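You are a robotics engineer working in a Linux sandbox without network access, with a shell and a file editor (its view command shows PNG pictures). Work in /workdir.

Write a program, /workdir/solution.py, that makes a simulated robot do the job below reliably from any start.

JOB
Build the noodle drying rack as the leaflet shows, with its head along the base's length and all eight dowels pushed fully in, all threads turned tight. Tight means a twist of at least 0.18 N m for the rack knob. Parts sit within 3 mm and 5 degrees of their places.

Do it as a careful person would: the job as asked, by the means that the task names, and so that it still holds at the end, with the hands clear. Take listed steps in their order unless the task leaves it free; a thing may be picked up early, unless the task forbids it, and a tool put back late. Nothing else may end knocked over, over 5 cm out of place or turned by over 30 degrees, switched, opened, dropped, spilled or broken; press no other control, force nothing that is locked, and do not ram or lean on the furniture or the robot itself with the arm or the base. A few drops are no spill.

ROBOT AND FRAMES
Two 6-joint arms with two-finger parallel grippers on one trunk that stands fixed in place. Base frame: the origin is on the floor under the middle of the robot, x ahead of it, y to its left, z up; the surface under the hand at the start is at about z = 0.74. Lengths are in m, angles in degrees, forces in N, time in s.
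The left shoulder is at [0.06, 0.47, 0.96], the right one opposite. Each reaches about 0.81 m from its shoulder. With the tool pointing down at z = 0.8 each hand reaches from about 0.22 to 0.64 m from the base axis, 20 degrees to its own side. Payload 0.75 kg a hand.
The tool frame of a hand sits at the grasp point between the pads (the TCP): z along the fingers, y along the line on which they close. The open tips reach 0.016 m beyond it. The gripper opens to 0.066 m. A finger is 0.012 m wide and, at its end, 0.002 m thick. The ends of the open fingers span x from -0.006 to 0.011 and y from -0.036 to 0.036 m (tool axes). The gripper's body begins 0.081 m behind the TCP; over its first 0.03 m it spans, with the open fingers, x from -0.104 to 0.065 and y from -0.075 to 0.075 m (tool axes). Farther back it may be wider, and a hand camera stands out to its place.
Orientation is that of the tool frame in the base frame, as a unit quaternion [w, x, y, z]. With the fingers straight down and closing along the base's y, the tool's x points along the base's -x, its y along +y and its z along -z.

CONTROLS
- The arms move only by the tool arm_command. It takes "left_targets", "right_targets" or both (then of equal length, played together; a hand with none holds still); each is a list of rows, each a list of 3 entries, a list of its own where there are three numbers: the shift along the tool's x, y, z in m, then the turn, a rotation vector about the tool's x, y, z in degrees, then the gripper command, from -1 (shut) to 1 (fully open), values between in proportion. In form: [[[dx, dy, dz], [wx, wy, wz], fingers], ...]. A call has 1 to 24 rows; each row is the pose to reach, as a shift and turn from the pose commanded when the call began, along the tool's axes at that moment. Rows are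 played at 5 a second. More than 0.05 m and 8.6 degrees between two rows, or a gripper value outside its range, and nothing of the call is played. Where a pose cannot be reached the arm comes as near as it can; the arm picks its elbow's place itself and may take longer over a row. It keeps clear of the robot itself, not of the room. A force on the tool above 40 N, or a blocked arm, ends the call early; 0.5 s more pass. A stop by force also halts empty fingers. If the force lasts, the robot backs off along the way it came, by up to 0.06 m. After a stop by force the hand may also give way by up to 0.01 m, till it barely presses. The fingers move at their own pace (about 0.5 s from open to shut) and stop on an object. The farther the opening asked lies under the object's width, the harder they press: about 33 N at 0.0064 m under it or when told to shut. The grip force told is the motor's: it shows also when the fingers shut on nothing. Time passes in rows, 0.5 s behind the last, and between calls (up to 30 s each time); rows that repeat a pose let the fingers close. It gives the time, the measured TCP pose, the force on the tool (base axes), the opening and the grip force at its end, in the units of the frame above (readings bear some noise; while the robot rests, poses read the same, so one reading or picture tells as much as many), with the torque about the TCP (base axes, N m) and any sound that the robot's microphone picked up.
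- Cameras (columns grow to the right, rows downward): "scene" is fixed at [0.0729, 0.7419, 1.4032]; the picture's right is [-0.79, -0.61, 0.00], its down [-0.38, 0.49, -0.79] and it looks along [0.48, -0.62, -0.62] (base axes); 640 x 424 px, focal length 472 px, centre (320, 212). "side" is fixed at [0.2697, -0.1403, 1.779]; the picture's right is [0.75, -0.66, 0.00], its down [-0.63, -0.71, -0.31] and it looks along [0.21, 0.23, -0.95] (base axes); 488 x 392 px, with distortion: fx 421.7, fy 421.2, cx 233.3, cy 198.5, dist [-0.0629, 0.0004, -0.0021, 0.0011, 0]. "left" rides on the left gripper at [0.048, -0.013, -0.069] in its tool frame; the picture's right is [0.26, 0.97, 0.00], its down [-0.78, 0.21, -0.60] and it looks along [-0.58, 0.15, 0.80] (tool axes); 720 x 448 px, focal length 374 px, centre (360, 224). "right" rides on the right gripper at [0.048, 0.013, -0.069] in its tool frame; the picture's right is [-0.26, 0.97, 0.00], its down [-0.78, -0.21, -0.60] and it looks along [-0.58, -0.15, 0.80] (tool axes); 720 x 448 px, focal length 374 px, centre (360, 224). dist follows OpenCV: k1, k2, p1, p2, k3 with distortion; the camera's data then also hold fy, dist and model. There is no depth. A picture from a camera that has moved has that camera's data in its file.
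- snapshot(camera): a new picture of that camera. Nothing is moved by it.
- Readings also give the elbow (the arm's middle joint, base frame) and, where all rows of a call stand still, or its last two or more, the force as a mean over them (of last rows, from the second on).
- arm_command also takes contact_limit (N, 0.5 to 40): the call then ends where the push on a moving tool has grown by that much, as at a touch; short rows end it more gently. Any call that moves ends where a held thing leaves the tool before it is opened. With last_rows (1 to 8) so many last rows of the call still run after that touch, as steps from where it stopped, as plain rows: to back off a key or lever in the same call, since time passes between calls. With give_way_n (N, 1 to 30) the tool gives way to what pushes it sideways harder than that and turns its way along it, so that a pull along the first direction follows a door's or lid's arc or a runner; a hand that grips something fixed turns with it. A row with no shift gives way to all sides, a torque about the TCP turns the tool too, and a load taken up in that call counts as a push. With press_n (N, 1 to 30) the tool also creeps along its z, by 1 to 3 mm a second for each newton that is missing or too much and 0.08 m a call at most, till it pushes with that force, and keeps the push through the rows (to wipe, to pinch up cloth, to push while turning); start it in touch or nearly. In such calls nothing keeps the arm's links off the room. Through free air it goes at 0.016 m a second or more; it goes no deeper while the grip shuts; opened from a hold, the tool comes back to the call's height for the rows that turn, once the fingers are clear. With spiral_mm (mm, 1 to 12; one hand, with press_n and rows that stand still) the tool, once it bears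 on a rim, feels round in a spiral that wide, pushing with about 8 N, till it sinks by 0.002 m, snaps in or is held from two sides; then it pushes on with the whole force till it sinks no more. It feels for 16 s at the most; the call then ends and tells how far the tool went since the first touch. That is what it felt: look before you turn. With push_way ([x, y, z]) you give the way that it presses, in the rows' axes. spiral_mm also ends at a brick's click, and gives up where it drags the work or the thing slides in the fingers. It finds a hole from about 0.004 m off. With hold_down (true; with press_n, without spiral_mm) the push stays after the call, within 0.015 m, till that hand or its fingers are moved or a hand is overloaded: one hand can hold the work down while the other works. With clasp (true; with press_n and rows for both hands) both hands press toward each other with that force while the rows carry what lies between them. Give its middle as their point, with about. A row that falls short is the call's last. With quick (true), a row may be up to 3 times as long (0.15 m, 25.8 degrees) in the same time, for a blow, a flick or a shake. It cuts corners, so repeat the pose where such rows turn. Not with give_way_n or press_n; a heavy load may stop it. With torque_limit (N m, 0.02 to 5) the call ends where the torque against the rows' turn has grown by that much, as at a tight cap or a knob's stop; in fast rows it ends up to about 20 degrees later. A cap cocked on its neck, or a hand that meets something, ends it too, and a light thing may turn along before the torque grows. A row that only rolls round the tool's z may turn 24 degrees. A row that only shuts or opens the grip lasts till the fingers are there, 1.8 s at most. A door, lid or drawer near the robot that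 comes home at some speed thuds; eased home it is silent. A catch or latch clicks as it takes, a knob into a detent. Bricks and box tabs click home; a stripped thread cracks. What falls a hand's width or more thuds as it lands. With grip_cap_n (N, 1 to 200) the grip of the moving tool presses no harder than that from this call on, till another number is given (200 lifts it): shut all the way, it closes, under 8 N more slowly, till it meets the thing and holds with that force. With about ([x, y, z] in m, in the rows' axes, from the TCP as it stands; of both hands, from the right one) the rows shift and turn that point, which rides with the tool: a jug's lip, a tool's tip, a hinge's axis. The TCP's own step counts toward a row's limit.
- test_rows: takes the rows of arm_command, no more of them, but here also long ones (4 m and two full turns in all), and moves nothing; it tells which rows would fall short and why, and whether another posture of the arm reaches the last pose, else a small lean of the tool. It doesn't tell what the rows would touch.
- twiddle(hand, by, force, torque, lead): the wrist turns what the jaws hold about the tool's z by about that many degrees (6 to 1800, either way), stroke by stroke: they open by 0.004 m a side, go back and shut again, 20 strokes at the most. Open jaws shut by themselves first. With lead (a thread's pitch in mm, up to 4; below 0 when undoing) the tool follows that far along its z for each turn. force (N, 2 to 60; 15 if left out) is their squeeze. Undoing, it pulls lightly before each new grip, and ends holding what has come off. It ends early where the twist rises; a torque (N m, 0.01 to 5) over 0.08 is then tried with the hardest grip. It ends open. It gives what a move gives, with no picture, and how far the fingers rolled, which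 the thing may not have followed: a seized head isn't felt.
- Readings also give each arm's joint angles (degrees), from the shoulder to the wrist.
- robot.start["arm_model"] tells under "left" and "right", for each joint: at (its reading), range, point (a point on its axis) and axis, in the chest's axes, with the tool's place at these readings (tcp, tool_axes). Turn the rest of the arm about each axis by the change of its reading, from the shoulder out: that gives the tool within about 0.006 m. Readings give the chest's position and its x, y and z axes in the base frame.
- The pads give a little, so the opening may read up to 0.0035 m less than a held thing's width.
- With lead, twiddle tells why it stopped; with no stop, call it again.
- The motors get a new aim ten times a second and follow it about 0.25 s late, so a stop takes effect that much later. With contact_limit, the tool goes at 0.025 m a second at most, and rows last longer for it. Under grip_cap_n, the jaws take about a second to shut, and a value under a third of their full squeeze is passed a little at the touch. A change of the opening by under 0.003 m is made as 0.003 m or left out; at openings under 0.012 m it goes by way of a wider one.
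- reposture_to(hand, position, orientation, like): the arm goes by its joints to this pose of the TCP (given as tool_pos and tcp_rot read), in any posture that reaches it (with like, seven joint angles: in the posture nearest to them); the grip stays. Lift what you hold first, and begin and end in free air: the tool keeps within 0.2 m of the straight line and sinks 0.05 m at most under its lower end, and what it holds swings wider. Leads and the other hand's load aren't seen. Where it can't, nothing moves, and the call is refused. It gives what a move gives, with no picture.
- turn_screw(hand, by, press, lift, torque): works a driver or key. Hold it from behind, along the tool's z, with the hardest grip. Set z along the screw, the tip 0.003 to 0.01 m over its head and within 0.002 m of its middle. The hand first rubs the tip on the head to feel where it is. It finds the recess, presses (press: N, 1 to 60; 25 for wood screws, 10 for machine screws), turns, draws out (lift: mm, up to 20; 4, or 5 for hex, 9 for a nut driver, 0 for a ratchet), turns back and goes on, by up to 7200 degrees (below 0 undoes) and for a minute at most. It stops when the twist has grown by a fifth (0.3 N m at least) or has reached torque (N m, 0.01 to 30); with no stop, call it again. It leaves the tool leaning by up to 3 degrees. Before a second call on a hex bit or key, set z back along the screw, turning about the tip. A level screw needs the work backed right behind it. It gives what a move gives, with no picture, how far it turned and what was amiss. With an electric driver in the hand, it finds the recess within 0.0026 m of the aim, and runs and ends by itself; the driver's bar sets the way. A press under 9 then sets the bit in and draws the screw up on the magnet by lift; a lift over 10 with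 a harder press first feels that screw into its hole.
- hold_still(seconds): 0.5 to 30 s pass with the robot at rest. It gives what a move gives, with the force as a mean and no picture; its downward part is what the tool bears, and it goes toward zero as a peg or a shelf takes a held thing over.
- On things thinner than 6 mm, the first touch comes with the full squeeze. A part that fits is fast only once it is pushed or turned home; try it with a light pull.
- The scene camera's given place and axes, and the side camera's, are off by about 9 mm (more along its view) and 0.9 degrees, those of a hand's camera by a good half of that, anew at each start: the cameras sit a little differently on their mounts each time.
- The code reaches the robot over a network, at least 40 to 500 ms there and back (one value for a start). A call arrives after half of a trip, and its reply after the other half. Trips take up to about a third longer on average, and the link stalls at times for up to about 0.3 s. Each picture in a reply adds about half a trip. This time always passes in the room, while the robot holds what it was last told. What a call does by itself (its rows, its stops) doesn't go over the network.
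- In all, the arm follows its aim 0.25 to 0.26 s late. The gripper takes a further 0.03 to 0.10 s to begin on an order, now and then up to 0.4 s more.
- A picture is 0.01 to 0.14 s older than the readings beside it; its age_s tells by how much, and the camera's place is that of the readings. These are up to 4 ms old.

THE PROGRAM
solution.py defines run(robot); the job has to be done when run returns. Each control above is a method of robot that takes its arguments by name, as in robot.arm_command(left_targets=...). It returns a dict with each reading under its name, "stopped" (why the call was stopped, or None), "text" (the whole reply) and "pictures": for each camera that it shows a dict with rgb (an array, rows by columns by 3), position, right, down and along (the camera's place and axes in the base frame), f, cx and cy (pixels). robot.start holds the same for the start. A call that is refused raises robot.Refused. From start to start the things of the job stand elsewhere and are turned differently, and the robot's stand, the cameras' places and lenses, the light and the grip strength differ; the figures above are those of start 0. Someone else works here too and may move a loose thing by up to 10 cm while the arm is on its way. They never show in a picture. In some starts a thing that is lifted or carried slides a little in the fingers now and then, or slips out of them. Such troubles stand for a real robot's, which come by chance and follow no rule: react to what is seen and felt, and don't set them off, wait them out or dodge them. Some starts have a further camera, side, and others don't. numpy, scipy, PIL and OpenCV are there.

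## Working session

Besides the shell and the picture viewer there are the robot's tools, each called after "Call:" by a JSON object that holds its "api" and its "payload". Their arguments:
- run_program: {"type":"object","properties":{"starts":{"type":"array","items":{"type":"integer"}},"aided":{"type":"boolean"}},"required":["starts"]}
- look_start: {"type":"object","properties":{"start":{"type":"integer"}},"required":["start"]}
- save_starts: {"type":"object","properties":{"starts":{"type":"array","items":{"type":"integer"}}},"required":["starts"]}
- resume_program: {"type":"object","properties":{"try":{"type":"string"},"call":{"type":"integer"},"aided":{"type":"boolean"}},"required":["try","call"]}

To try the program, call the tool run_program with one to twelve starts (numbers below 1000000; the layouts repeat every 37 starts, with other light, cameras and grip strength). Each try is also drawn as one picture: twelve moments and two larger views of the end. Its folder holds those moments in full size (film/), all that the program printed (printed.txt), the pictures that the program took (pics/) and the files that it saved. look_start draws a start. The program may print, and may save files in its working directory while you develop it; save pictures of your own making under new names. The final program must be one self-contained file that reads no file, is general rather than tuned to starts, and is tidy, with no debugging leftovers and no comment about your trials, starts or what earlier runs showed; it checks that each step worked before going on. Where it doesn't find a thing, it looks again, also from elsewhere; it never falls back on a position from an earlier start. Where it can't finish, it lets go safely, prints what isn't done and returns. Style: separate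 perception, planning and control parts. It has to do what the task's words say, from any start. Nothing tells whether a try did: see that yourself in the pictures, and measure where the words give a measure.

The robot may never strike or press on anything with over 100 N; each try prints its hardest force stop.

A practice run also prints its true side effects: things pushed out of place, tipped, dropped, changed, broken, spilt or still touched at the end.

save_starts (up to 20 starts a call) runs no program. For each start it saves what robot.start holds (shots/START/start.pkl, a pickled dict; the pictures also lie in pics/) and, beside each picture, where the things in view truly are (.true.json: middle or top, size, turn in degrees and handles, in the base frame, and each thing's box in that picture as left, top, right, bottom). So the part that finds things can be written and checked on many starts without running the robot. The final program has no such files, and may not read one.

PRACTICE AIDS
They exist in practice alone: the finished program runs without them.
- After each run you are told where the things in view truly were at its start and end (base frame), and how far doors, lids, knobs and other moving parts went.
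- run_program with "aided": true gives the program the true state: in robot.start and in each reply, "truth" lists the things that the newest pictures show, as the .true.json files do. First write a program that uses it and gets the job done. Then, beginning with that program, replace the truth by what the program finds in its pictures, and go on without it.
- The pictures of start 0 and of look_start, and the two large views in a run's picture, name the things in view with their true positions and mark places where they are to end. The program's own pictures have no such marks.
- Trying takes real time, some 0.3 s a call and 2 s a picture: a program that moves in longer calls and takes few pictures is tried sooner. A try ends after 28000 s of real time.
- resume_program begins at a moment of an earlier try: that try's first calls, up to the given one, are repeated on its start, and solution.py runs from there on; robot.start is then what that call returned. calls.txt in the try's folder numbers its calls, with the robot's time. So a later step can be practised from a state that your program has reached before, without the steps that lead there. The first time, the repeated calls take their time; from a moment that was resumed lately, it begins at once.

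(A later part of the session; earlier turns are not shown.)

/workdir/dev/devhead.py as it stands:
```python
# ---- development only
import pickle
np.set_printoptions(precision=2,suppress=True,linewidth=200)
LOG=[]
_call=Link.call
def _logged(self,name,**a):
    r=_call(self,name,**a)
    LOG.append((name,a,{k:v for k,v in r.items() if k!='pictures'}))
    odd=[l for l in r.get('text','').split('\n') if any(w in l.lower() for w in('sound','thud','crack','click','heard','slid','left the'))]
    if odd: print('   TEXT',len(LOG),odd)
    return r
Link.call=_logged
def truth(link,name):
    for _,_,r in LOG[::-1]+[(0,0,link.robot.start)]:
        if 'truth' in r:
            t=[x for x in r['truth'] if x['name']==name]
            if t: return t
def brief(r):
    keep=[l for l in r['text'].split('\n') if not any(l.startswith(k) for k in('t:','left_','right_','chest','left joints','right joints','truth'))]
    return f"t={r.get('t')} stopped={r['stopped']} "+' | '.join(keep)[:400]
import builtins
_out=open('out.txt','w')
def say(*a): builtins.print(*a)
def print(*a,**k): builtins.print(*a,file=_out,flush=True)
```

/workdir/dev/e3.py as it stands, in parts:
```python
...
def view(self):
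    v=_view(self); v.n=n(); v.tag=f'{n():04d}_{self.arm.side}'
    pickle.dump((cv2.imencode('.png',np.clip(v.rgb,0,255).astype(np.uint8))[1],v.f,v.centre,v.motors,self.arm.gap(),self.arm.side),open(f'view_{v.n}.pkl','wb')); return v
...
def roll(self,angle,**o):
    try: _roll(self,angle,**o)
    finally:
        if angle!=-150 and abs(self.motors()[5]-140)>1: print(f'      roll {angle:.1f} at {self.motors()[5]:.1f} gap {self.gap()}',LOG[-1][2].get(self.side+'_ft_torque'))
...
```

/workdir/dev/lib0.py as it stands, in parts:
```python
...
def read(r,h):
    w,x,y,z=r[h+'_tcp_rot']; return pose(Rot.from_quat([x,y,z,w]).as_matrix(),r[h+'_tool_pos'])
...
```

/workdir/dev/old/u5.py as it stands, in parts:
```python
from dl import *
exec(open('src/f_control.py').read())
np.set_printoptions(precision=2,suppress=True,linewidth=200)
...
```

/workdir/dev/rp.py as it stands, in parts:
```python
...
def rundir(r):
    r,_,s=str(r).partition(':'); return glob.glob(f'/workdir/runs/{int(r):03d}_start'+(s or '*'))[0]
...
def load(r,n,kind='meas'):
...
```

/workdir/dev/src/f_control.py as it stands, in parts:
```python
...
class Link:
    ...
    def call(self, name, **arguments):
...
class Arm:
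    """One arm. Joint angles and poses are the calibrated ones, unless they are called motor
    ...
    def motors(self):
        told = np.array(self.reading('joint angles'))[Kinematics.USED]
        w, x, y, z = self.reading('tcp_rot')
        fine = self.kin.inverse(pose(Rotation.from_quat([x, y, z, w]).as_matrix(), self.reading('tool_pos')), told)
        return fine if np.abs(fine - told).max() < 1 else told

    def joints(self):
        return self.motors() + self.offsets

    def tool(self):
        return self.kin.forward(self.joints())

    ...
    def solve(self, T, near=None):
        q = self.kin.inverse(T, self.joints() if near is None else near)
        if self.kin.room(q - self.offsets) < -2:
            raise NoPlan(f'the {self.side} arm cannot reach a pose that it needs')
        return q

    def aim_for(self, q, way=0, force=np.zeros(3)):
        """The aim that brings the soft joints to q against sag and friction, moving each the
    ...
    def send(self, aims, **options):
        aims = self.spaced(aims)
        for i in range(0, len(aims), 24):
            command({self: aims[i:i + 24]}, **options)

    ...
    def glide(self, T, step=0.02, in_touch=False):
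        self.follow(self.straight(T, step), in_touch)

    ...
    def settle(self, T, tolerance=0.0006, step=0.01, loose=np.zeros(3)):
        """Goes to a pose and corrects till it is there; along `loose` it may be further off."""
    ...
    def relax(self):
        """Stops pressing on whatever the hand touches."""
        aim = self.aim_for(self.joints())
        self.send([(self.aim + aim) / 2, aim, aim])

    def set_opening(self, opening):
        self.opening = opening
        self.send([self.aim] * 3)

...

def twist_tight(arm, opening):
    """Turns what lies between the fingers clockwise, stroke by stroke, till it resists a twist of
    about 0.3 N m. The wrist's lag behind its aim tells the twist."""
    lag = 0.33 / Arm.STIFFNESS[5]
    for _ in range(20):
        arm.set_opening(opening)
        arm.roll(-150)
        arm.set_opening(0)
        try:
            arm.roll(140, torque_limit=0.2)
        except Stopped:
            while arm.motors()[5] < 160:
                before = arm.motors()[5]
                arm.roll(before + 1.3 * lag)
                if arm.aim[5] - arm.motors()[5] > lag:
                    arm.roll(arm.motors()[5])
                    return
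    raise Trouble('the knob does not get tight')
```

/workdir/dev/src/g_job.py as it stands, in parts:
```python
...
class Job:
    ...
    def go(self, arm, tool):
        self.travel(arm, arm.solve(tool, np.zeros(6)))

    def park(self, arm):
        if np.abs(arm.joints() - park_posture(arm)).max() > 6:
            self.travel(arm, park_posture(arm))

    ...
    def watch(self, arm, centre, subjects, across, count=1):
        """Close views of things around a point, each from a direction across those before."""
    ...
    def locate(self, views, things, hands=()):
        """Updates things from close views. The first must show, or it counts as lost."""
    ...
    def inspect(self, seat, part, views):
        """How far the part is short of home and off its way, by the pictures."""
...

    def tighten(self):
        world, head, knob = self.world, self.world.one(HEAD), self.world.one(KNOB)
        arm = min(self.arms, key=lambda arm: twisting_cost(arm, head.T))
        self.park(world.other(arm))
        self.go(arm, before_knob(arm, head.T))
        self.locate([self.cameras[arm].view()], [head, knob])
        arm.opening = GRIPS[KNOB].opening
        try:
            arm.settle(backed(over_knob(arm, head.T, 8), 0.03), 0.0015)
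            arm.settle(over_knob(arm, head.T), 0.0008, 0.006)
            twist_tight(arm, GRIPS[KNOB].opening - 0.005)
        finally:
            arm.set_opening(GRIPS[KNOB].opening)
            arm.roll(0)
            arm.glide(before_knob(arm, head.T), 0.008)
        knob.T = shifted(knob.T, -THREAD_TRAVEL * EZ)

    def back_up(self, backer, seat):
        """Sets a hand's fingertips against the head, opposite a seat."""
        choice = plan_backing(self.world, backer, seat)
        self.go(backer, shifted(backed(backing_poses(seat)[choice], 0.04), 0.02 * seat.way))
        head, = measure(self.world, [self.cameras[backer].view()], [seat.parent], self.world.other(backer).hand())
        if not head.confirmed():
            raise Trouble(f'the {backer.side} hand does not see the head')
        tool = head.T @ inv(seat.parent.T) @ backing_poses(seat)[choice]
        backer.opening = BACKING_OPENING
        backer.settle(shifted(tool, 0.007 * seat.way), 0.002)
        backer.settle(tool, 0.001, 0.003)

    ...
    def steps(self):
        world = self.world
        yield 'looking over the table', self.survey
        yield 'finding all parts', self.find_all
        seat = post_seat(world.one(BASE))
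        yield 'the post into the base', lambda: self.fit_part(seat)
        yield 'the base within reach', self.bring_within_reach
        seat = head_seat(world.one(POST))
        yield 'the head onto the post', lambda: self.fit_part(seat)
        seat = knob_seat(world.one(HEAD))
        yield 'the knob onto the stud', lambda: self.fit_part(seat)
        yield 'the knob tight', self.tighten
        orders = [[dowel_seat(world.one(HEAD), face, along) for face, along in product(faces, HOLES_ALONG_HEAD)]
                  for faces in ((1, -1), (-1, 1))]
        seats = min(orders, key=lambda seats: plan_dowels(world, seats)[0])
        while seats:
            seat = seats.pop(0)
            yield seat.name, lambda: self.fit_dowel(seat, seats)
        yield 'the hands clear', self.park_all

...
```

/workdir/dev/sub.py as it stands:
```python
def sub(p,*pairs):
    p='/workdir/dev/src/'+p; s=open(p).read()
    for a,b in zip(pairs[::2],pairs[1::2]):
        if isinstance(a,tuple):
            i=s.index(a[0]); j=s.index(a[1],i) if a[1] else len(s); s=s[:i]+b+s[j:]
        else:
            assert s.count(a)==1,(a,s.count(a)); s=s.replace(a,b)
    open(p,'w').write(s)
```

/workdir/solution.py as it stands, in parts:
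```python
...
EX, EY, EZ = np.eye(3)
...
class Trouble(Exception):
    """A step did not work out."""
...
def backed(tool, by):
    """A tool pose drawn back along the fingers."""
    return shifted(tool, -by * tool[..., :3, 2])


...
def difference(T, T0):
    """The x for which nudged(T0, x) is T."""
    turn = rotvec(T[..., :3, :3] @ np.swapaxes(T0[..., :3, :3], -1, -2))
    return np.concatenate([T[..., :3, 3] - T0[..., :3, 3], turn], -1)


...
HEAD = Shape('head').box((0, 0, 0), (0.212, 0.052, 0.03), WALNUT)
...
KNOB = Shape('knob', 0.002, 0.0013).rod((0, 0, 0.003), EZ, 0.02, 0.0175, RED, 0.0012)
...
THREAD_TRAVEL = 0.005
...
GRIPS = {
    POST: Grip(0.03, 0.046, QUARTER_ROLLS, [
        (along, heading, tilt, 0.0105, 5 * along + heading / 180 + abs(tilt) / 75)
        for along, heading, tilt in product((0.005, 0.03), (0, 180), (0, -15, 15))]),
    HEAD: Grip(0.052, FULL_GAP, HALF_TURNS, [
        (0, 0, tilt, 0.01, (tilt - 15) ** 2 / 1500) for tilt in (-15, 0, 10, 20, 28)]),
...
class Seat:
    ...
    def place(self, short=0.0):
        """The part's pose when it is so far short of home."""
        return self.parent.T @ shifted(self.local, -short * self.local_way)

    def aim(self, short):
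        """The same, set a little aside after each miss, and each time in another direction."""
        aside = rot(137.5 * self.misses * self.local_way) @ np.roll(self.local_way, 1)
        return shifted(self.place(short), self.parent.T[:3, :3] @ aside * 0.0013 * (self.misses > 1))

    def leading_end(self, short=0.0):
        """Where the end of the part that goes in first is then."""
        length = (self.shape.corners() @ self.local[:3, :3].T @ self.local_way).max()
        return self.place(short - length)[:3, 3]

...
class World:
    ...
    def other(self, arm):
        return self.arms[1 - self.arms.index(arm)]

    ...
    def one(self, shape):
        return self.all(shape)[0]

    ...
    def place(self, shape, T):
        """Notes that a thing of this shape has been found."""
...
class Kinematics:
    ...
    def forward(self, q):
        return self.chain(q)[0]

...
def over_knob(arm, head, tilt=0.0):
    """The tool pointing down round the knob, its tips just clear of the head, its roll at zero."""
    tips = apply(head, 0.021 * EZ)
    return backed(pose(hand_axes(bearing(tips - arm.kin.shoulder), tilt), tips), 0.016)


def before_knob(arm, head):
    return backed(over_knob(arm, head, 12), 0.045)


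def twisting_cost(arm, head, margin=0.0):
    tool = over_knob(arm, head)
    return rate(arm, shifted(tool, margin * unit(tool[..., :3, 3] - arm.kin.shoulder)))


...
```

```bash
cd /workdir/runs; for s in 23; do echo "#### $s"; cut -c1-230 033_start$s/out.txt | sed -n '1,140p' | grep -v "^== 1[0-9]" | head -150; done
```

```text
#### 23
== 0 looking over the table call 0 t=0.0 real 0
   calibrate 12 [2.06 4.26 4.89]
   calibrate 12 [2.03 4.41 5.  ]
   [49] find_missing: still {}
   calibrate 20 [1.84 4.18 6.58]
== 1 finding all parts call 49 t=113.8 real 150
== 2 the post into the base call 49 t=113.8 real 150
   [52] measure post 53/53x7/7 d=[ 0.5 -0.5 -0.4] 0.4deg
   [55] measure post 83/83x8/8 d=[0.4 0.5 0.9] 0.5deg
   [57] measure post 60/62x5/5 d=[-0.1 -0.3  0.6] 0.3deg
   [49-59] take post left cost 0.7 gap 0.0294
   [66] measure base 208/208x66/66 d=[-1.2  1.  -0.4] 0.5deg post 129/145x7/13 d=[ 2.2 -0.5 -0.8] 2.8deg relerr [-0.2 -1.   3. ]
   [59-66] present [42.97  2.6 ]
   [71-72] advance want 19 got [20.94  0.99]
      wiggle 0.002 sank 0.4
      wiggle 0.004 sank 0.7
   [72-75] advance want -3 got [1.95 0.98]
   [80] measure base 87/89x25/25 d=[-1.7  0.8 -0.3] 1.0deg post 105/112x3/7 d=[-2.2  0.4 -1. ] 1.0deg relerr [ 0.3 -0.4  1.2]
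   [80-80] inspect [1.19 0.94]
== 3 the base within reach call 80 t=192.8 real 210
   [83] measure knob 49/53x47/51 d=[ 1.7 -0.1  0.2] 0.3deg
   [85] measure knob 42/51x39/48 d=[-0.5  1.4  0.1] 0.1deg
   [95] measure knob 37/41x33/37 d=[-0.2  1.   0.9] 0.3deg
   [80-97] take knob left cost 0.3 gap 0.0348
   [80-103] set_aside knob [0.35 0.24 0.75]
   [105] measure post 102/103x7/7 d=[1.2 0.7 0.2] 1.0deg base 18/22x11/12 d=[ 0.4 -1.1  0.3] 1.0deg relerr [-1.2 -0.5  0.1]
   TEXT 114 ['stopped in row 7 (left hand): the held thing left the tool; the commanded pose is now the measured one']
   [115] STOP a move was stopped: stopped in row 7 (left hand): the held thing left the tool; the commanded pose is now the measured one
the base within reach: a move was stopped: stopped in row 7 (left hand): the held thing left the tool; the commanded pose is now the measured one
   [120] measure post 36/61x1/10 d=[ 7.6  3.5 -0.8] 0.7deg base 6/48x3/26 d=[ 0.3 -0.4  0.6] 1.0deg
   [122] measure post 34/62x1/7 d=[ 2.4  1.1 -0.1] 0.2deg base 6/45x3/26 d=[ 0.5 -0.1  0.4] 0.6deg
the base within reach: the post is not where it was
   [128] find_missing: still {}
   [130] measure post 99/108x3/7 d=[ 0.2 -0.1  0.3] 0.4deg base 50/50x27/27 d=[ 0.1 -0.7  0.3] 0.2deg relerr [-0.1 -0.6  0. ]
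   drag end [ 0.15 -0.21  0.68] [('rack base', [0.366, 0.041, 0.757], -79.0, 0), ('rack post', [0.366, 0.042, 0.865], -80.0, 0)]
   [150] measure base 289/298x150/158 d=[ 0.1 -6.9 -0. ] 11.9deg post 62/99x15/23 d=[ 1.  -7.9  0.9] 2.7deg relerr [ 0.9 -1.1  0.9]
   [128-150] slide left [0.37 0.06] 0 -> [0.37 0.05] 12
== 4 the head onto the post call 150 t=355.7 real 331
   [153] measure head 19/102x0/20 d=[16.5  2.5  3.1] 0.1deg
the head onto the post: the head is not where it was
   [159] find_missing: still {}
   [161] measure head 95/95x20/20 d=[-1.4 -2.4 -1.9] 0.2deg
   [164] measure head 98/102x20/20 d=[-0.2  1.  -0.1] 0.1deg
   [166] measure head 89/102x11/20 d=[-0.5  1.4 -0.6] 0.1deg
   [159-168] take head right cost 2.2 gap 0.0515
   [175] measure post 115/118x28/30 d=[-1.1 -1.5  1.4] 0.8deg head 459/477x229/234 d=[ 1.4  1.7 -5.3] 0.9deg relerr [ 1.6 -0.4 -0.1]
   [168-175] present [48.97  3.79]
   [180-181] advance want 22 got [24.36  0.76]
   [181-182] advance want -3 got [0.52 0.53]
   [187] measure post 19/19x0/0 d=[0.6 2.3 0. ] 0.8deg head 276/292x110/121 d=[ 0.5  2.3 -0.6] 0.5deg relerr [ 0.7 -0.4 -0.1]
   [187-187] inspect [-0.07  0.75]
== 5 the knob onto the stud call 187 t=442.0 real 411
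   [190] measure knob 53/59x50/56 d=[ 0.6 -0.4  0.8] 0.0deg
   [192] measure knob 49/54x46/51 d=[0.9 0.1 0.2] 0.3deg
   [194] measure knob 41/46x38/43 d=[ 0.2 -0.1 -0. ] 0.1deg
   [187-196] take knob left cost 0.5 gap 0.0348
   [204] measure head 339/404x153/170 d=[ 0.6 -0.3  0.3] 0.7deg knob 127/145x92/110 d=[ 0.1 -0.1  0.3] 0.4deg relerr [ 0.4 -0.   0.2]
   [196-204] present [23.2   2.79]
   [209-210] advance want 0 got [0.2  0.34]
   [210-211] advance want -3 got [0.07 0.04]
   [216] measure head 140/156x22/27 d=[-0.3  0.1  0.7] 0.6deg knob 116/127x96/107 d=[-0.3  0.3  0.7] 0.3deg relerr [0.2 0.2 0.1]
   [216-216] inspect [0.08 0.16]
== 6 the knob tight call 216 t=502.4 real 463
   [220] measure head 65/66x6/6 d=[-0.1  0.2 -1. ] 0.2deg knob 53/57x49/53 d=[-0.2  1.  -0. ] 0.3deg relerr [0.1 0.8 1. ]
      roll 0.0 at 0.3 gap 0.0517 [0.18, 0.17, 0.04]
the knob tight: the knob does not get tight
   [310] measure head 69/69x7/7 d=[ 0.1 -0.2 -0.2] 0.6deg knob 53/57x49/53 d=[ 0.5 -0.3  0.1] 0.1deg relerr [ 0.4 -0.   0.3]
   [323] STOP a move was stopped: stopped in row 3 (left hand): the torque grew by the amount asked; the commanded pose is now the measured one
      roll 140.0 at -142.8 gap 0.0343 [-0.19, -0.23, 0.01]
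      roll -140.2 at -140.5 gap 0.0343 [0.16, 0.11, -0.11]
      roll -137.9 at -138.2 gap 0.0343 [0.3, 0.17, -0.05]
      roll -135.6 at -135.9 gap 0.0343 [0.32, 0.2, -0.1]
      roll -133.3 at -133.5 gap 0.0343 [0.32, 0.22, -0.1]
      roll -130.9 at -130.9 gap 0.0341 [0.23, 0.14, -0.06]
      roll -128.3 at -128.6 gap 0.0341 [0.11, 0.09, -0.05]
      roll -126.0 at -126.1 gap 0.0341 [0.09, 0.04, 0.0]
      roll -123.5 at -123.8 gap 0.0341 [0.23, 0.19, -0.04]
      roll -121.2 at -121.3 gap 0.0341 [0.06, -0.02, -0.01]
      roll -118.7 at -118.9 gap 0.0341 [-0.19, -0.19, 0.0]
      roll -116.3 at -116.5 gap 0.0341 [0.22, 0.22, -0.05]
      roll -113.9 at -114.1 gap 0.0341 [0.11, -0.02, -0.02]
      roll -111.5 at -111.5 gap 0.0341 [-0.16, -0.02, 0.03]
      roll -108.9 at -109.1 gap 0.0341 [-0.19, -0.27, 0.0]
      roll -106.5 at -106.7 gap 0.0341 [-0.17, -0.25, 0.03]
      roll -104.1 at -104.2 gap 0.0341 [-0.07, -0.14, -0.02]
      roll -101.6 at -101.9 gap 0.0341 [0.31, 0.17, -0.05]
      roll -99.3 at -99.3 gap 0.0341 [-0.15, -0.2, 0.03]
      roll -96.7 at -97.0 gap 0.0341 [-0.07, -0.19, 0.03]
      roll -94.4 at -94.6 gap 0.0341 [0.27, 0.07, -0.02]
      roll -92.0 at -92.2 gap 0.0341 [0.2, 0.14, -0.02]
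      roll -89.6 at -89.7 gap 0.0341 [-0.15, -0.21, 0.03]
      roll -87.1 at -87.1 gap 0.0341 [-0.21, -0.15, -0.01]
      roll -84.5 at -84.8 gap 0.0341 [0.19, 0.02, -0.02]
      roll -82.2 at -82.5 gap 0.0341 [0.22, 0.03, -0.03]
      roll -79.9 at -80.3 gap 0.0341 [-0.23, -0.14, -0.01]
      roll -77.7 at -77.9 gap 0.0341 [0.14, 0.02, -0.02]
      roll -75.3 at -75.5 gap 0.0341 [0.12, 0.18, -0.05]
      roll -72.9 at -73.4 gap 0.0341 [-0.07, -0.16, 0.0]
      roll -70.8 at -70.8 gap 0.0341 [-0.04, -0.08, 0.02]
      roll -68.2 at -68.1 gap 0.0341 [-0.28, -0.13, -0.02]
      roll -65.5 at -65.7 gap 0.0341 [-0.01, -0.14, -0.01]
      roll -63.1 at -63.2 gap 0.0341 [0.28, 0.12, -0.03]
      roll -60.6 at -60.9 gap 0.0341 [0.23, 0.12, -0.02]
      roll -58.3 at -58.2 gap 0.0341 [-0.23, -0.08, -0.01]
      roll -55.6 at -55.7 gap 0.0341 [-0.2, -0.24, 0.02]
      roll -53.1 at -53.4 gap 0.0341 [0.21, 0.16, -0.08]
      roll -50.8 at -51.0 gap 0.0341 [-0.18, -0.22, 0.01]
      roll -48.4 at -48.5 gap 0.0341 [0.3, 0.09, -0.03]
      roll -45.9 at -46.2 gap 0.0341 [0.11, -0.02, -0.01]
      roll -43.6 at -43.8 gap 0.0341 [0.01, -0.08, 0.0]
      roll -41.2 at -41.1 gap 0.0341 [-0.25, -0.09, -0.01]
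      roll -38.5 at -38.7 gap 0.0341 [0.04, -0.03, -0.03]
      roll -36.1 at -36.2 gap 0.0341 [0.16, 0.02, -0.02]
      roll -33.6 at -33.8 gap 0.0341 [-0.24, -0.04, -0.05]
      roll -31.2 at -31.2 gap 0.0341 [-0.04, -0.09, 0.02]
      roll -28.6 at -28.8 gap 0.0341 [-0.2, -0.02, -0.02]
      roll -26.2 at -26.5 gap 0.0341 [-0.25, -0.11, -0.04]
      roll -23.9 at -23.9 gap 0.0341 [0.27, 0.09, -0.01]
      roll -21.3 at -21.4 gap 0.0341 [-0.21, -0.09, -0.02]
      roll -18.8 at -19.1 gap 0.0341 [0.36, 0.23, -0.07]
      roll -16.5 at -17.0 gap 0.0341 [-0.11, -0.25, -0.09]
      roll -14.4 at -14.7 gap 0.0341 [0.26, 0.17, -0.04]
      roll -12.1 at -12.3 gap 0.0341 [0.28, 0.15, -0.02]
      roll -9.7 at -9.8 gap 0.0341 [0.21, 0.11, -0.05]
      roll -7.2 at -7.4 gap 0.0341 [0.11, 0.01, -0.02]
      roll -4.8 at -4.9 gap 0.0341 [0.01, 0.02, -0.03]
      roll -2.3 at -2.4 gap 0.0341 [0.27, 0.16, -0.01]
      roll 0.2 at 0.1 gap 0.0341 [-0.2, -0.19, 0.02]
      roll 2.7 at 2.5 gap 0.0341 [0.1, 0.01, -0.01]
      roll 5.1 at 5.0 gap 0.0341 [0.1, -0.01, -0.02]
      roll 7.6 at 7.4 gap 0.0341 [-0.18, -0.23, 0.01]
      roll 10.0 at 9.7 gap 0.0341 [0.21, 0.17, -0.02]
      roll 12.3 at 12.1 gap 0.0341 [-0.08, -0.1, -0.03]
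      roll 14.7 at 14.6 gap 0.0341 [0.13, 0.22, -0.03]
      roll 17.2 at 17.0 gap 0.0341 [0.29, 0.15, -0.01]
      roll 19.6 at 19.3 gap 0.0341 [-0.16, -0.2, 0.0]
      roll 21.9 at 21.8 gap 0.0341 [-0.01, -0.11, -0.04]
      roll 24.4 at 24.1 gap 0.0341 [0.14, 0.05, -0.03]
      roll 26.7 at 26.6 gap 0.0341 [0.23, 0.1, -0.07]
      roll 29.2 at 29.0 gap 0.0341 [-0.2, -0.18, 0.05]
```

View /workdir/runs/033_start23/film.png

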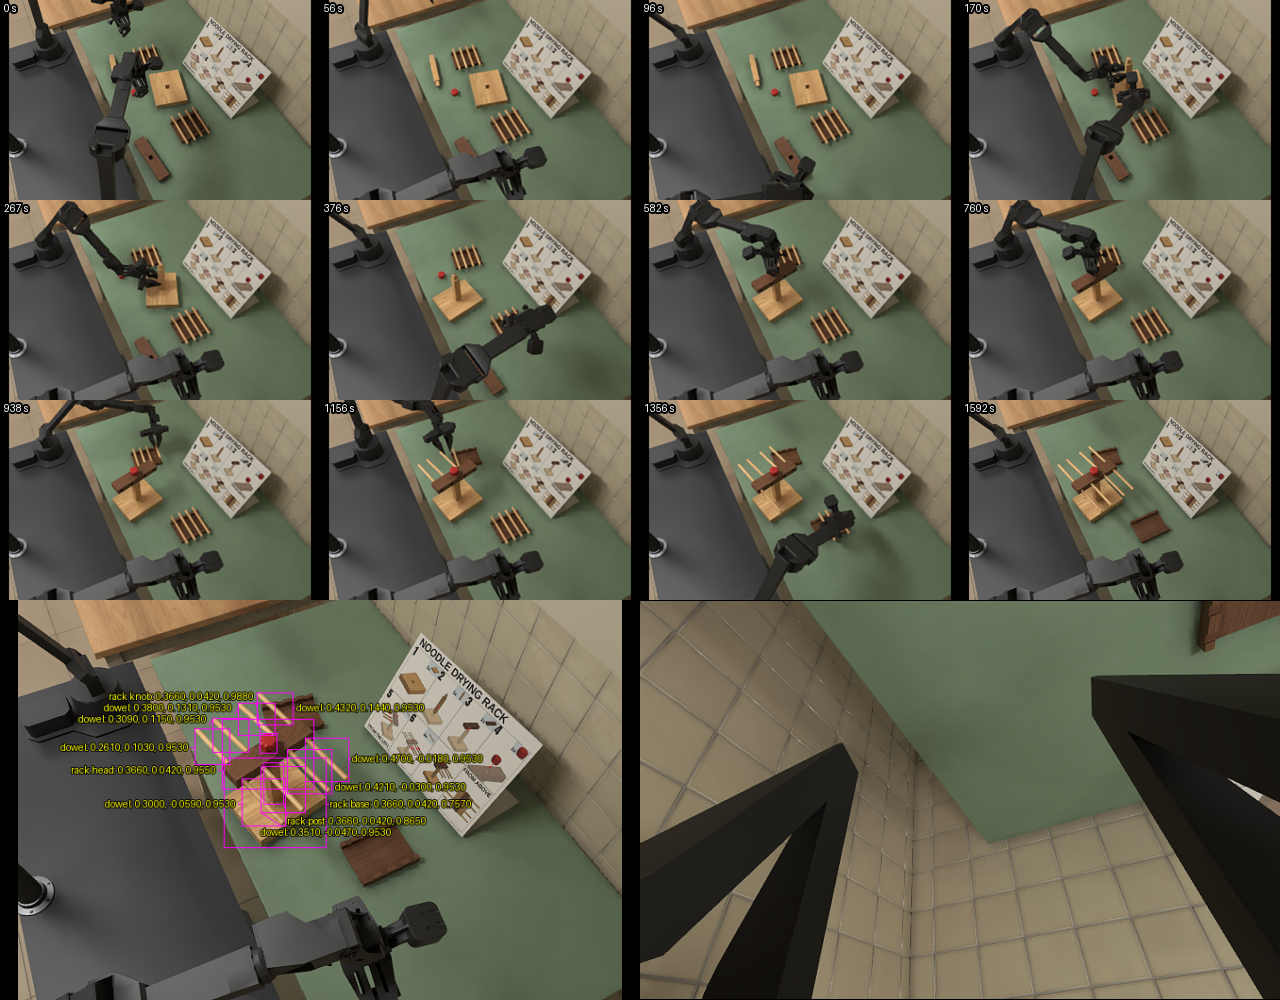

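```bash
cd /workdir/runs; grep -v "      roll" 033_start23/out.txt | sed -n '/== 6/,/== 8/p' | cut -c1-220; grep "      roll" 033_start23/out.txt | tail -8; cat ../dev/t21.py
```

```text
== 6 the knob tight call 216 t=502.4 real 463
   [220] measure head 65/66x6/6 d=[-0.1  0.2 -1. ] 0.2deg knob 53/57x49/53 d=[-0.2  1.  -0. ] 0.3deg relerr [0.1 0.8 1. ]
the knob tight: the knob does not get tight
   [310] measure head 69/69x7/7 d=[ 0.1 -0.2 -0.2] 0.6deg knob 53/57x49/53 d=[ 0.5 -0.3  0.1] 0.1deg relerr [ 0.4 -0.   0.3]
   [323] STOP a move was stopped: stopped in row 3 (left hand): the torque grew by the amount asked; the commanded pose is now the measured one
== 7 dowel 1 into the left side call 432 t=917.8 real 872
   [434] measure dowel 63/63x11/11 d=[0.2 1.8 1.2] 0.2deg dowel rest 42/43x19/19 d=[ 0.4  0.3 -0.1] 0.4deg
   [437] measure dowel 65/65x10/10 d=[0.2 0.3 0.1] 0.0deg
   [440] measure dowel 68/68x10/10 d=[ 0.2 -0.5 -0.1] 0.1deg
   [432-442] take dowel left cost 0.5 gap 0.0109
   [446] measure head 162/170x46/48 d=[ 0.1  0.9 -0.4] 2.2deg dowel 74/80x16/19 d=[ 0.3 -1.3 -1.3] 0.2deg relerr [-1.6 -2.7 -0.3]
   [442-446] present [46.84  4.41]
   [448] measure head 151/177x96/101 d=[ 0.  -4.1  0.1] 0.5deg
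   [452-453] advance want 18 got [20.02  1.15]
   [463] press 21.2 | 3:0.5 6:5.7 6:10.9 6:17.0 6:21.6 6:21.8 9:21.9 12:22.2 15:22.4 15:22.5 | drift [1.8 4.8 4.3]
   [469] measure head 170/173x96/96 d=[ 0.2 -0.8 -0.2] 0.1deg
   [466-469] check_dowel True 0.0
== 8 dowel 2 into the left side call 469 t=993.1 real 943
      roll 99.7 at 99.2 gap 0.0338 [0.25, 0.14, -0.03]
      roll 101.8 at 101.5 gap 0.0338 [-0.15, -0.19, 0.01]
      roll 104.1 at 104.0 gap 0.0338 [-0.26, -0.11, -0.02]
      roll 106.6 at 106.2 gap 0.0338 [0.45, 0.23, -0.04]
      roll 108.8 at 107.5 gap 0.0338 [0.11, -0.05, -0.32]
      roll 110.1 at 108.0 gap 0.0338 [0.33, -0.02, -0.52]
      roll 108.0 at 107.8 gap 0.0338 [-0.03, 0.08, -0.05]
      roll 0.0 at 0.0 gap 0.052 [-0.22, -0.15, 0.04]
from rp import *
r=sys.argv[1]; st0,LOG=pickle.load(open(rundir(r)+'/log.pkl','rb')); side=sys.argv[2]
for i in range(int(sys.argv[3]),int(sys.argv[4])):
    name,a,rep=LOG[i]
    tr=[(x['name'][5:],x['centre'],x['yaw'],x.get('tilt')) for x in rep.get('truth',[]) if x['name'] in sys.argv[5:]]
    print(i+1,name[:5],[k[0]+str(len(v)) for k,v in a.items() if 'targets' in k] or a.get('camera',''),rep.get('t'),rep.get(side+'_tool_pos'),rep.get(side+'_contact_force'),rep.get(side+'_joint angles'),rep.get('stopped') or '',tr if name=='snapshot' else '')
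```

```bash
cd /workdir/dev; export OMP_NUM_THREADS=1; python t21.py 33:23 left 216 245 'rack knob' | cut -c1-220
```

```text
217 arm_c ['r24'] 509.1 [0.368, 0.0544, 1.0635] [-3.2, 4.9, -3.0] [47.1, 27.6, 0.0, 51.9, 16.7, 92.2, -60.4]  
218 arm_c ['r4'] 510.7 [0.368, 0.0543, 1.0636] [-3.7, 3.2, -2.8] [47.1, 27.6, 0.0, 51.9, 16.7, 92.2, -60.4]  
219 arm_c ['l12'] 513.8 [0.3549, 0.0497, 1.0375] [2.9, -4.4, 0.5] [53.3, 22.3, 0.0, 64.5, 4.2, 80.3, -1.0]  
220 snaps left None None None None  [('knob', [0.366, 0.042, 0.988], -148.0, 0)]
221 arm_c ['l6'] 516.3 [0.3582, 0.0456, 1.0283] [0.0, 0.1, 1.0] [53.4, 26.5, 0.0, 59.2, 4.0, 85.1, -0.7]  
222 arm_c ['l5'] 518.0 [0.357, 0.0454, 1.0257] [-4.5, 6.7, -3.6] [53.4, 26.5, 0.0, 59.6, 4.2, 84.8, -0.7]  
223 arm_c ['l10'] 520.7 [0.3636, 0.039, 0.9935] [6.0, -7.5, 3.4] [53.4, 35.7, 0.0, 49.7, 3.8, 93.3, -0.4]  
224 arm_c ['l5'] 522.4 [0.3609, 0.0406, 0.9935] [1.5, -2.8, -0.3] [53.4, 35.3, 0.0, 50.5, 4.1, 93.4, -0.7]  
225 arm_c ['l5'] 524.2 [0.3621, 0.04, 0.9941] [6.1, -8.6, 4.1] [53.4, 35.3, 0.0, 50.3, 4.0, 93.2, -0.7]  
226 arm_c ['l3'] 525.7 [0.3619, 0.0399, 0.9935] [-2.4, 2.3, -2.4] [53.4, 35.3, 0.0, 50.5, 4.1, 93.1, -0.8]  
227 arm_c ['l9'] 528.1 [0.3618, 0.0405, 0.9948] [-4.2, 5.8, -3.3] [53.4, 35.3, 0.0, 50.3, 4.0, 93.3, -149.7]  
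228 arm_c ['l3'] 529.6 [0.3618, 0.0403, 0.9949] [7.4, -10.5, 6.6] [53.4, 35.3, 0.0, 50.2, 4.0, 93.3, -150.2]  
229 arm_c ['l16'] 533.5 [0.3627, 0.0396, 0.9949] [7.9, -10.7, 7.3] [53.4, 35.2, 0.0, 50.3, 4.0, 93.0, 139.7]  
230 arm_c ['l3'] 535.0 [0.3624, 0.0403, 0.9976] [-6.4, 10.1, -5.0] [53.4, 35.2, 0.0, 49.9, 4.0, 93.6, 139.7]  
231 arm_c ['l16'] 538.9 [0.362, 0.0398, 0.9943] [-7.4, 8.9, -5.4] [53.4, 35.2, 0.0, 50.4, 4.0, 93.0, -150.1]  
232 arm_c ['l3'] 540.4 [0.3622, 0.0397, 0.9944] [5.1, -7.5, 4.8] [53.4, 35.2, 0.0, 50.4, 4.0, 93.0, -150.1]  
233 arm_c ['l16'] 544.3 [0.3616, 0.04, 0.9954] [1.4, -0.4, -0.2] [53.4, 35.2, 0.0, 50.3, 4.1, 93.2, 139.7]  
234 arm_c ['l3'] 545.8 [0.3619, 0.0403, 0.9953] [5.2, -6.1, 2.6] [53.4, 35.2, 0.0, 50.3, 4.0, 93.2, 139.7]  
235 arm_c ['l16'] 549.7 [0.362, 0.04, 0.9962] [-3.4, 3.2, -2.1] [53.4, 35.1, 0.0, 50.2, 4.0, 93.2, -149.8]  
236 arm_c ['l3'] 551.2 [0.3625, 0.0399, 0.9963] [0.9, -0.8, 1.3] [53.4, 35.2, 0.0, 50.1, 3.9, 93.2, -150.0]  
237 arm_c ['l16'] 555.1 [0.362, 0.0401, 0.9971] [-3.1, 4.9, 0.4] [53.4, 35.0, 0.0, 50.3, 3.9, 93.1, 140.0]  
238 arm_c ['l3'] 556.6 [0.3616, 0.0406, 0.9986] [-7.6, 10.0, -4.8] [53.4, 35.0, 0.0, 50.1, 3.9, 93.5, 140.0]  
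239 arm_c ['l16'] 560.5 [0.3613, 0.0407, 0.9941] [1.3, -3.4, 0.1] [53.5, 35.0, 0.0, 50.8, 3.9, 92.9, -149.9]  
240 arm_c ['l3'] 562.0 [0.3613, 0.0406, 0.9942] [-2.3, 3.8, 0.0] [53.4, 35.0, 0.0, 50.8, 3.9, 92.9, -149.9]  
241 arm_c ['l16'] 565.9 [0.3617, 0.0404, 0.9973] [-4.6, 6.9, -2.2] [53.4, 35.0, 0.0, 50.3, 3.9, 93.3, 139.7]  
242 arm_c ['l3'] 567.4 [0.3611, 0.0399, 0.9972] [-2.7, 3.5, -2.0] [53.4, 35.0, 0.0, 50.2, 4.2, 93.3, 139.7]  
243 arm_c ['l16'] 571.3 [0.3618, 0.0403, 0.999] [-8.8, 11.5, -5.6] [53.4, 35.0, 0.0, 49.9, 3.9, 93.6, -149.9]  
244 arm_c ['l3'] 572.8 [0.3619, 0.0402, 1.0002] [3.3, -4.4, 4.4] [53.4, 35.0, 0.0, 49.7, 3.9, 93.7, -149.9]  
245 arm_c ['l16'] 576.7 [0.3619, 0.0407, 0.9999] [2.8, -3.6, 2.9] [53.4, 34.8, 0.0, 50.2, 3.9, 93.3, 139.9]  
```

```bash
cd /workdir/dev; export OMP_NUM_THREADS=1; cat > t27.py <<'E'
from rp import *
r=sys.argv[1]; st0,LOG=pickle.load(open(rundir(r)+'/log.pkl','rb'))
last=None
for i,(name,a,rep) in enumerate(LOG):
    for x in rep.get('truth',[]):
        if x['name']==sys.argv[2] and name=='snapshot':
            k={q:v for q,v in x.items() if q not in('box','name','size')}
            if k!=last: print(i+1,k)
            last=k
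E
python t27.py 33:23 'rack knob' | cut -c1-250; python - <<'E'
import sys; sys.argv=['x']
from rp import *
st0,LOG=pickle.load(open(rundir('33:23')+'/log.pkl','rb'))
for i in list(range(225,326)):
    name,a,rep=LOG[i]
    if name=='arm_command' and len(a.get('left_targets',[]))>8 and rep['left_finger_gap']<0.04: print(i+1,rep['left_tool_pos'],rep['left_finger_gap'],rep['left_grip_force'],rep['left_joint angles'][-1],rep['left_ft_torque'],rep['stopped'])
print(LOG[228][2]['text'][:1500])
E
```

```text
6 {'centre': [0.371, 0.095, 0.753], 'yaw': 120.0, 'tilt': 0, 'foot_top_z': [0.74, 0.766]}
105 {'centre': [0.352, 0.23, 0.753], 'yaw': -140.0, 'tilt': 0, 'foot_top_z': [0.74, 0.766]}
200 {'centre': [0.363, 0.042, 1.011], 'yaw': -147.0, 'tilt': 0, 'foot_top_z': [0.998, 1.024]}
203 {'centre': [0.363, 0.041, 1.011], 'yaw': -147.0, 'tilt': 0, 'foot_top_z': [0.998, 1.025]}
215 {'centre': [0.366, 0.042, 0.988], 'yaw': -148.0, 'tilt': 0, 'foot_top_z': [0.975, 1.001]}
310 {'centre': [0.366, 0.041, 0.988], 'yaw': -112.0, 'tilt': 0, 'foot_top_z': [0.975, 1.001]}
434 {'centre': [0.366, 0.042, 0.988], 'yaw': 56.0, 'tilt': 0, 'foot_top_z': [0.975, 1.001]}
515 {'centre': [0.366, 0.042, 0.988], 'yaw': 55.0, 'tilt': 0, 'foot_top_z': [0.975, 1.001]}
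229 [0.3627, 0.0396, 0.9949] 0.0341 21.5 139.7 [0.32, 0.1, -0.02] None
233 [0.3616, 0.04, 0.9954] 0.0335 22.0 139.7 [0.05, -0.07, -0.01] None
237 [0.362, 0.0401, 0.9971] 0.0348 21.9 140.0 [-0.14, -0.06, -0.02] None
241 [0.3617, 0.0404, 0.9973] 0.0325 22.0 139.7 [-0.08, 0.0, -0.01] None
245 [0.3619, 0.0407, 0.9999] 0.0351 22.3 139.9 [0.16, 0.23, -0.02] None
249 [0.3614, 0.0406, 1.0005] 0.0325 22.7 139.8 [-0.1, -0.06, -0.01] None
253 [0.362, 0.0406, 0.9997] 0.0348 21.6 139.9 [0.18, 0.24, -0.03] None
257 [0.3617, 0.0404, 0.9981] 0.0335 22.5 140.0 [-0.26, -0.16, -0.01] None
261 [0.3619, 0.0403, 0.9996] 0.0341 21.8 139.6 [0.0, 0.01, 0.0] None
265 [0.362, 0.0405, 1.0011] 0.0346 21.8 139.9 [-0.06, 0.06, -0.06] None
269 [0.3618, 0.0405, 0.9977] 0.0335 22.2 139.8 [-0.05, 0.03, 0.04] None
273 [0.3618, 0.0407, 0.9996] 0.0348 22.7 139.8 [-0.06, -0.02, -0.01] None
277 [0.3626, 0.0404, 0.9994] 0.0328 22.1 139.9 [-0.2, -0.15, 0.0] None
281 [0.3619, 0.0405, 1.0022] 0.0351 22.0 139.8 [-0.02, -0.06, 0.0] None
285 [0.3612, 0.0405, 0.9989] 0.0325 22.1 139.9 [-0.05, 0.06, -0.05] None
289 [0.3617, 0.0402, 0.9994] 0.0348 22.3 140.1 [0.01, 0.05, -0.03] None
293 [0.3619, 0.0407, 0.999] 0.0335 21.8 139.7 [-0.26, -0.14, -0.02] None
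297 [0.3615, 0.0405, 0.9977] 0.0343 22.4 139.9 [-0.09, -0.02, -0.04] None
301 [0.3614, 0.0401, 0.9993] 0.0346 21.8 139.9 [-0.25, -0.13, 0.0] None
305 [0.3628, 0.0399, 0.9979] 0.0328 22.6 139.7 [0.01, 0.05, -0.01] None
318 [0.3618, 0.0398, 0.9986] 0.0351 22.2 139.7 [0.23, 0.14, -0.05] None
322 [0.3625, 0.0392, 0.9999] 0.0343 22.2 -142.6 [-0.06, 0.05, 0.05] stopped in row 3 (left hand): the torque grew by the amount asked; the commanded pose is now the measured one
t: 533.5
left_tool_pos: [0.3627, 0.0396, 0.9949]
left_tcp_rot: [-0.035, -0.682, 0.73, -0.009]
left_contact_force: [7.9, -10.7, 7.3]
left_mean force: [6.89, -8.87, 6.18]
left_ft_torque: [0.32, 0.1, -0.02]
left_finger_gap: 0.0341
left_grip_force: 21.5
left_joint angles: [53.4, 35.2, 0.0, 50.3, 4.0, 93.0, 139.7]
left_elbow: [0.1919, 0.2919, 1.171]
right_tool_pos: [0.3099, -0.5043, 1.112]
right_tcp_rot: [0.092, 0.066, 0.993, 0.015]
right_contact_force: [1.6, -0.3, 0.0]
right_mean force: [1.67, -0.28, 0.35]
right_ft_torque: [0.0, -0.01, -0.03]
right_finger_gap: 0.0655
right_grip_force: 0.0
right_joint angles: [-10.1, -26.2, 0.0, 106.0, 2.8, 89.9, -2.3]
right_elbow: [-0.0179, -0.4561, 1.256]
left joints allow a turn about the tool's z of: [310.0, -30.0]
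chest position: [0.0, -0.0001, 0.9599]
chest axes: [[1.0, 0.0, 0.0], [0.0, 1.0, 0.0], [0.0, 0.0, 1.0]]
```

```bash
cd /workdir/dev; export OMP_NUM_THREADS=1; python - <<'E'
import sys; sys.argv=['x']
from rp import *
import glob
for d in sorted(glob.glob('/workdir/runs/03[23]_start*')):
    st0,LOG=pickle.load(open(d+'/log.pkl','rb'))
    out=[]
    for i,(name,a,rep) in enumerate(LOG):
        if 'torque_limit' in a:
            s='left' if 'left_targets' in a else 'right'
            out.append((i+1,s[0],rep[s+'_tool_pos'][2],rep[s+'_joint angles'][-1]))
    if out: print(d[-11:],len(out),out[0][1],[o[2] for o in out][:9],out[-1][3], 'total',290*(len(out)-1)+out[-1][3]+150)
E
```

```text
/032_start1 8 r [0.9943, 0.994, 0.9933, 0.9938, 0.9932, 0.9924, 0.9922, 0.9924] 32.7 total 2212.7
032_start10 8 r [0.9942, 0.9945, 0.9942, 0.9945, 0.9939, 0.9942, 0.9942, 0.9941] 40.9 total 2220.9
032_start11 8 r [0.9933, 0.9929, 0.9929, 0.9927, 0.9927, 0.9927, 0.9925, 0.9919] 52.2 total 2232.2
032_start12 8 r [0.9897, 0.9888, 0.9891, 0.9891, 0.9896, 0.9907, 0.989, 0.9887] 28.3 total 2208.3
032_start13 8 r [0.9926, 0.9927, 0.9921, 0.9922, 0.9931, 0.9922, 0.993, 0.9925] 59.3 total 2239.3
032_start14 8 r [0.9932, 0.9931, 0.9924, 0.9917, 0.9909, 0.9915, 0.9904, 0.9899] 22.3 total 2202.3
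/032_start4 8 r [0.9918, 0.9919, 0.9931, 0.9924, 0.9936, 0.9899, 0.9925, 0.9933] 6.0 total 2186.0
/032_start5 8 r [0.9915, 0.9912, 0.9919, 0.9914, 0.9909, 0.9909, 0.9907, 0.9913] 15.5 total 2195.5
/032_start6 8 r [0.9927, 0.9925, 0.9924, 0.9924, 0.9926, 0.9928, 0.9916, 0.9917] 58.6 total 2238.6
/032_start8 8 r [0.9908, 0.991, 0.9916, 0.9926, 0.9945, 0.9941, 0.9936, 0.995] 0.4 total 2180.4
033_start15 8 r [0.9899, 0.9898, 0.9904, 0.9904, 0.9897, 0.9895, 0.9895, 0.9906] 61.6 total 2241.6
033_start16 8 r [0.9917, 0.9915, 0.9912, 0.9908, 0.991, 0.9904, 0.9908, 0.9915] 16.1 total 2196.1
033_start18 8 r [0.9913, 0.9909, 0.991, 0.9908, 0.9912, 0.9913, 0.9911, 0.9911] 20.5 total 2200.5
033_start19 8 r [0.9935, 0.9926, 0.9919, 0.9923, 0.9927, 0.9927, 0.9921, 0.9935] 14.0 total 2194.0
033_start20 8 r [0.9943, 0.994, 0.9954, 0.9956, 0.9959, 0.9963, 0.9957, 0.9969] 59.6 total 2239.6
033_start21 8 r [0.991, 0.992, 0.992, 0.9918, 0.9923, 0.9916, 0.9913, 0.9912] 19.3 total 2199.3
033_start22 8 r [0.9922, 0.9917, 0.992, 0.991, 0.9915, 0.992, 0.9916, 0.9917] 71.1 total 2251.1
033_start23 22 l [0.9949, 0.9954, 0.9971, 0.9973, 0.9999, 1.0005, 0.9997, 0.9981, 0.9996] -142.6 total 6097.4
/033_start7 8 r [0.9927, 0.9919, 0.9924, 0.9906, 0.992, 0.9922, 0.9939, 0.9933] 39.9 total 2219.9
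/033_start9 9 r [0.9908, 0.9951, 0.9954, 0.9963, 0.996, 0.9971, 0.9989, 0.9987, 0.9996] -31.6 total 2438.4
```

```bash
cd /workdir/dev; python - <<'E'
from sub import sub
s=open('src/f_control.py').read()
i=s.index('def twist_tight')
s=s[:i]+'''def regrip(arm, q, opening, angle):
    """Opens the fingers, rolls the hand to an angle and grips again at the posture q, pressing
    down a little: a thread takes only then."""
    def bear_down(force):
        arm.send([np.r_[arm.aim_for(q, 0, -force * EZ)[:5], arm.aim[5]]] * 3)

    bear_down(0)
    arm.set_opening(opening)
    arm.roll(angle)
    arm.trim[:5] += 0.5 * (q - arm.joints())[:5]
    bear_down(0)
    arm.set_opening(0)
    bear_down(5)


def twist_loose(arm, q, opening):
    """Turns what lies between the fingers anticlockwise by three strokes."""
    for _ in range(3):
        regrip(arm, q, opening, 140)
        arm.roll(-150)


def twist_tight(arm, q, opening):
    """Turns what lies between the fingers clockwise, stroke by stroke, till it resists a twist of
    about 0.3 N m. The wrist's lag behind its aim tells the twist."""
    lag = 0.33 / Arm.STIFFNESS[5]
    for _ in range(15):
        regrip(arm, q, opening, -150)
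        try:
            arm.roll(140, torque_limit=0.2)
        except Stopped:
            for _ in range(8):
                arm.roll(arm.motors()[5] + 1.3 * lag)
                if arm.aim[5] - arm.motors()[5] > lag:
                    arm.roll(arm.motors()[5])
                    return
    raise Trouble('the knob does not get tight')
'''
open('src/f_control.py','w').write(s)
s=open('src/g_job.py').read()
i,j=s.index('    def tighten(self)'),s.index('    def back_up(')
s=s[:i]+'''    def twist_knob(self, arm, twist):
        head, knob, opening = self.world.one(HEAD), self.world.one(KNOB), GRIPS[KNOB].opening
        self.park(self.world.other(arm))
        self.go(arm, before_knob(arm, head.T))
        self.locate([self.cameras[arm].view()], [head, knob])
        arm.opening = opening
        try:
            arm.settle(backed(over_knob(arm, head.T, 8), 0.03), 0.0015)
            arm.settle(over_knob(arm, head.T), 0.0008, 0.006)
            twist(arm, arm.solve(over_knob(arm, head.T)), opening - 0.005)
        finally:
            arm.relax()
            arm.set_opening(opening)
            arm.roll(0)
            arm.glide(before_knob(arm, head.T), 0.008)

    def tighten(self, seat):
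        """Screws the knob down. If it gets tight before it is down, it has jammed and is undone."""
        world, knob = self.world, self.world.one(KNOB)
        arm = min(self.arms, key=lambda arm: twisting_cost(arm, seat.parent.T))
        self.twist_knob(arm, twist_tight)
        knob.T = seat.place(-THREAD_TRAVEL / 2)
        views = self.watch(world.other(arm), seat.leading_end(), [knob, seat.parent], [seat.way] * 2)
        offset = self.inspect(seat, knob, [*views, self.cameras[arm].view()])
        if offset is None:
            raise Trouble('the knob is not seen well')
        if offset[0] > 0.002 - THREAD_TRAVEL:
            self.twist_knob(arm, twist_loose)
            raise Trouble('the knob jammed on its thread')
        knob.T = seat.place(-THREAD_TRAVEL)

'''+s[j:]
s=s.replace("yield 'the knob tight', self.tighten","yield 'the knob tight', lambda: self.tighten(seat)")
open('src/g_job.py','w').write(s)
E
cat > e4.py <<'E'
_regrip=regrip
def regrip(arm,q,opening,angle):
    e0=1000*difference(arm.tool(),arm.kin.forward(q))[:3]
    r=arm.link.call('snapshot',camera='scene'); k=[(x['centre'],x['yaw'],x['tilt']) for x in r.get('truth',[]) if x['name']=='rack knob']
    _regrip(arm,q,opening,angle)
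    print('   regrip before',e0,'after',1000*difference(arm.tool(),arm.kin.forward(q))[:3],arm.trim,k)
E
echo "dict(resume='/workdir/runs/033_start23/state_6.pkl',last=6)" > cfg.txt; cat src/*.py devhead.py e3.py e4.py > ../solution.py
```

```text
(no output)
```

Call:
{"api": "resume_program", "payload": {"try": "033_start23", "call": 216, "aided": true}}

```text
start 23: the program ran to its end; ended at 2003 s after 802 calls; force stops 0; side effects: none; picture: runs/034_start23/film.png
truly, at the start (base frame, m): rack base middle [0.535, 0.04, 0.757], turned -14.0 degrees; rack post middle [0.329, 0.269, 0.755], turned 78.0 degrees; rack head middle [0.296, -0.265, 0.755], turned 7.0 degrees; dowel middle [0.469, 0.292, 0.764], turned -99.0 degrees; dowel middle [0.506, 0.286, 0.764], turned -99.0 degrees; dowel middle [0.544, 0.28, 0.764], turned -99.0 degrees; dowel middle [0.581, 0.274, 0.764], turned -99.0 degrees; dowel middle [0.475, -0.199, 0.764], turned -90.0 degrees; dowel middle [0.514, -0.199, 0.764], turned -90.0 degrees; dowel middle [0.552, -0.198, 0.764], turned -90.0 degrees; dowel middle [0.59, -0.198, 0.764], turned -90.0 degrees; rack knob middle [0.371, 0.095, 0.753], turned 120.0 degrees; dowel rest middle [0.524, 0.283, 0.751], turned -99.0 degrees; dowel rest middle [0.533, -0.199, 0.751], turned -90.0 degrees
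truly, at the end (base frame, m): rack base middle [0.366, 0.041, 0.757], turned -79.0 degrees; rack post middle [0.366, 0.041, 0.865], turned -78.0 degrees; rack head middle [0.366, 0.041, 0.955], turned -78.0 degrees; dowel middle [0.469, 0.292, 0.764], turned -99.0 degrees; dowel middle [0.506, 0.286, 0.764], turned -99.0 degrees; dowel middle [0.544, 0.28, 0.764], turned -99.0 degrees; dowel middle [0.581, 0.274, 0.764], turned -99.0 degrees; dowel middle [0.475, -0.199, 0.764], turned -90.0 degrees; dowel middle [0.514, -0.199, 0.764], turned -90.0 degrees; dowel middle [0.552, -0.198, 0.764], turned -90.0 degrees; dowel middle [0.59, -0.198, 0.764], turned -90.0 degrees; rack knob middle [0.366, 0.041, 0.988], turned -4.0 degrees
calls 1018 real 1345 the knob tight: the knob does not get tight | the knob tight: the knob does not get tight | the knob tight: the knob does not get tight | the knob tight: the left hand does not get to its place | the knob tight: the knob does not get tight | the knob tight: the knob does not get tight | the knob tight: the knob does not get tight | Not done: the knob tight and all that follows it. |
```

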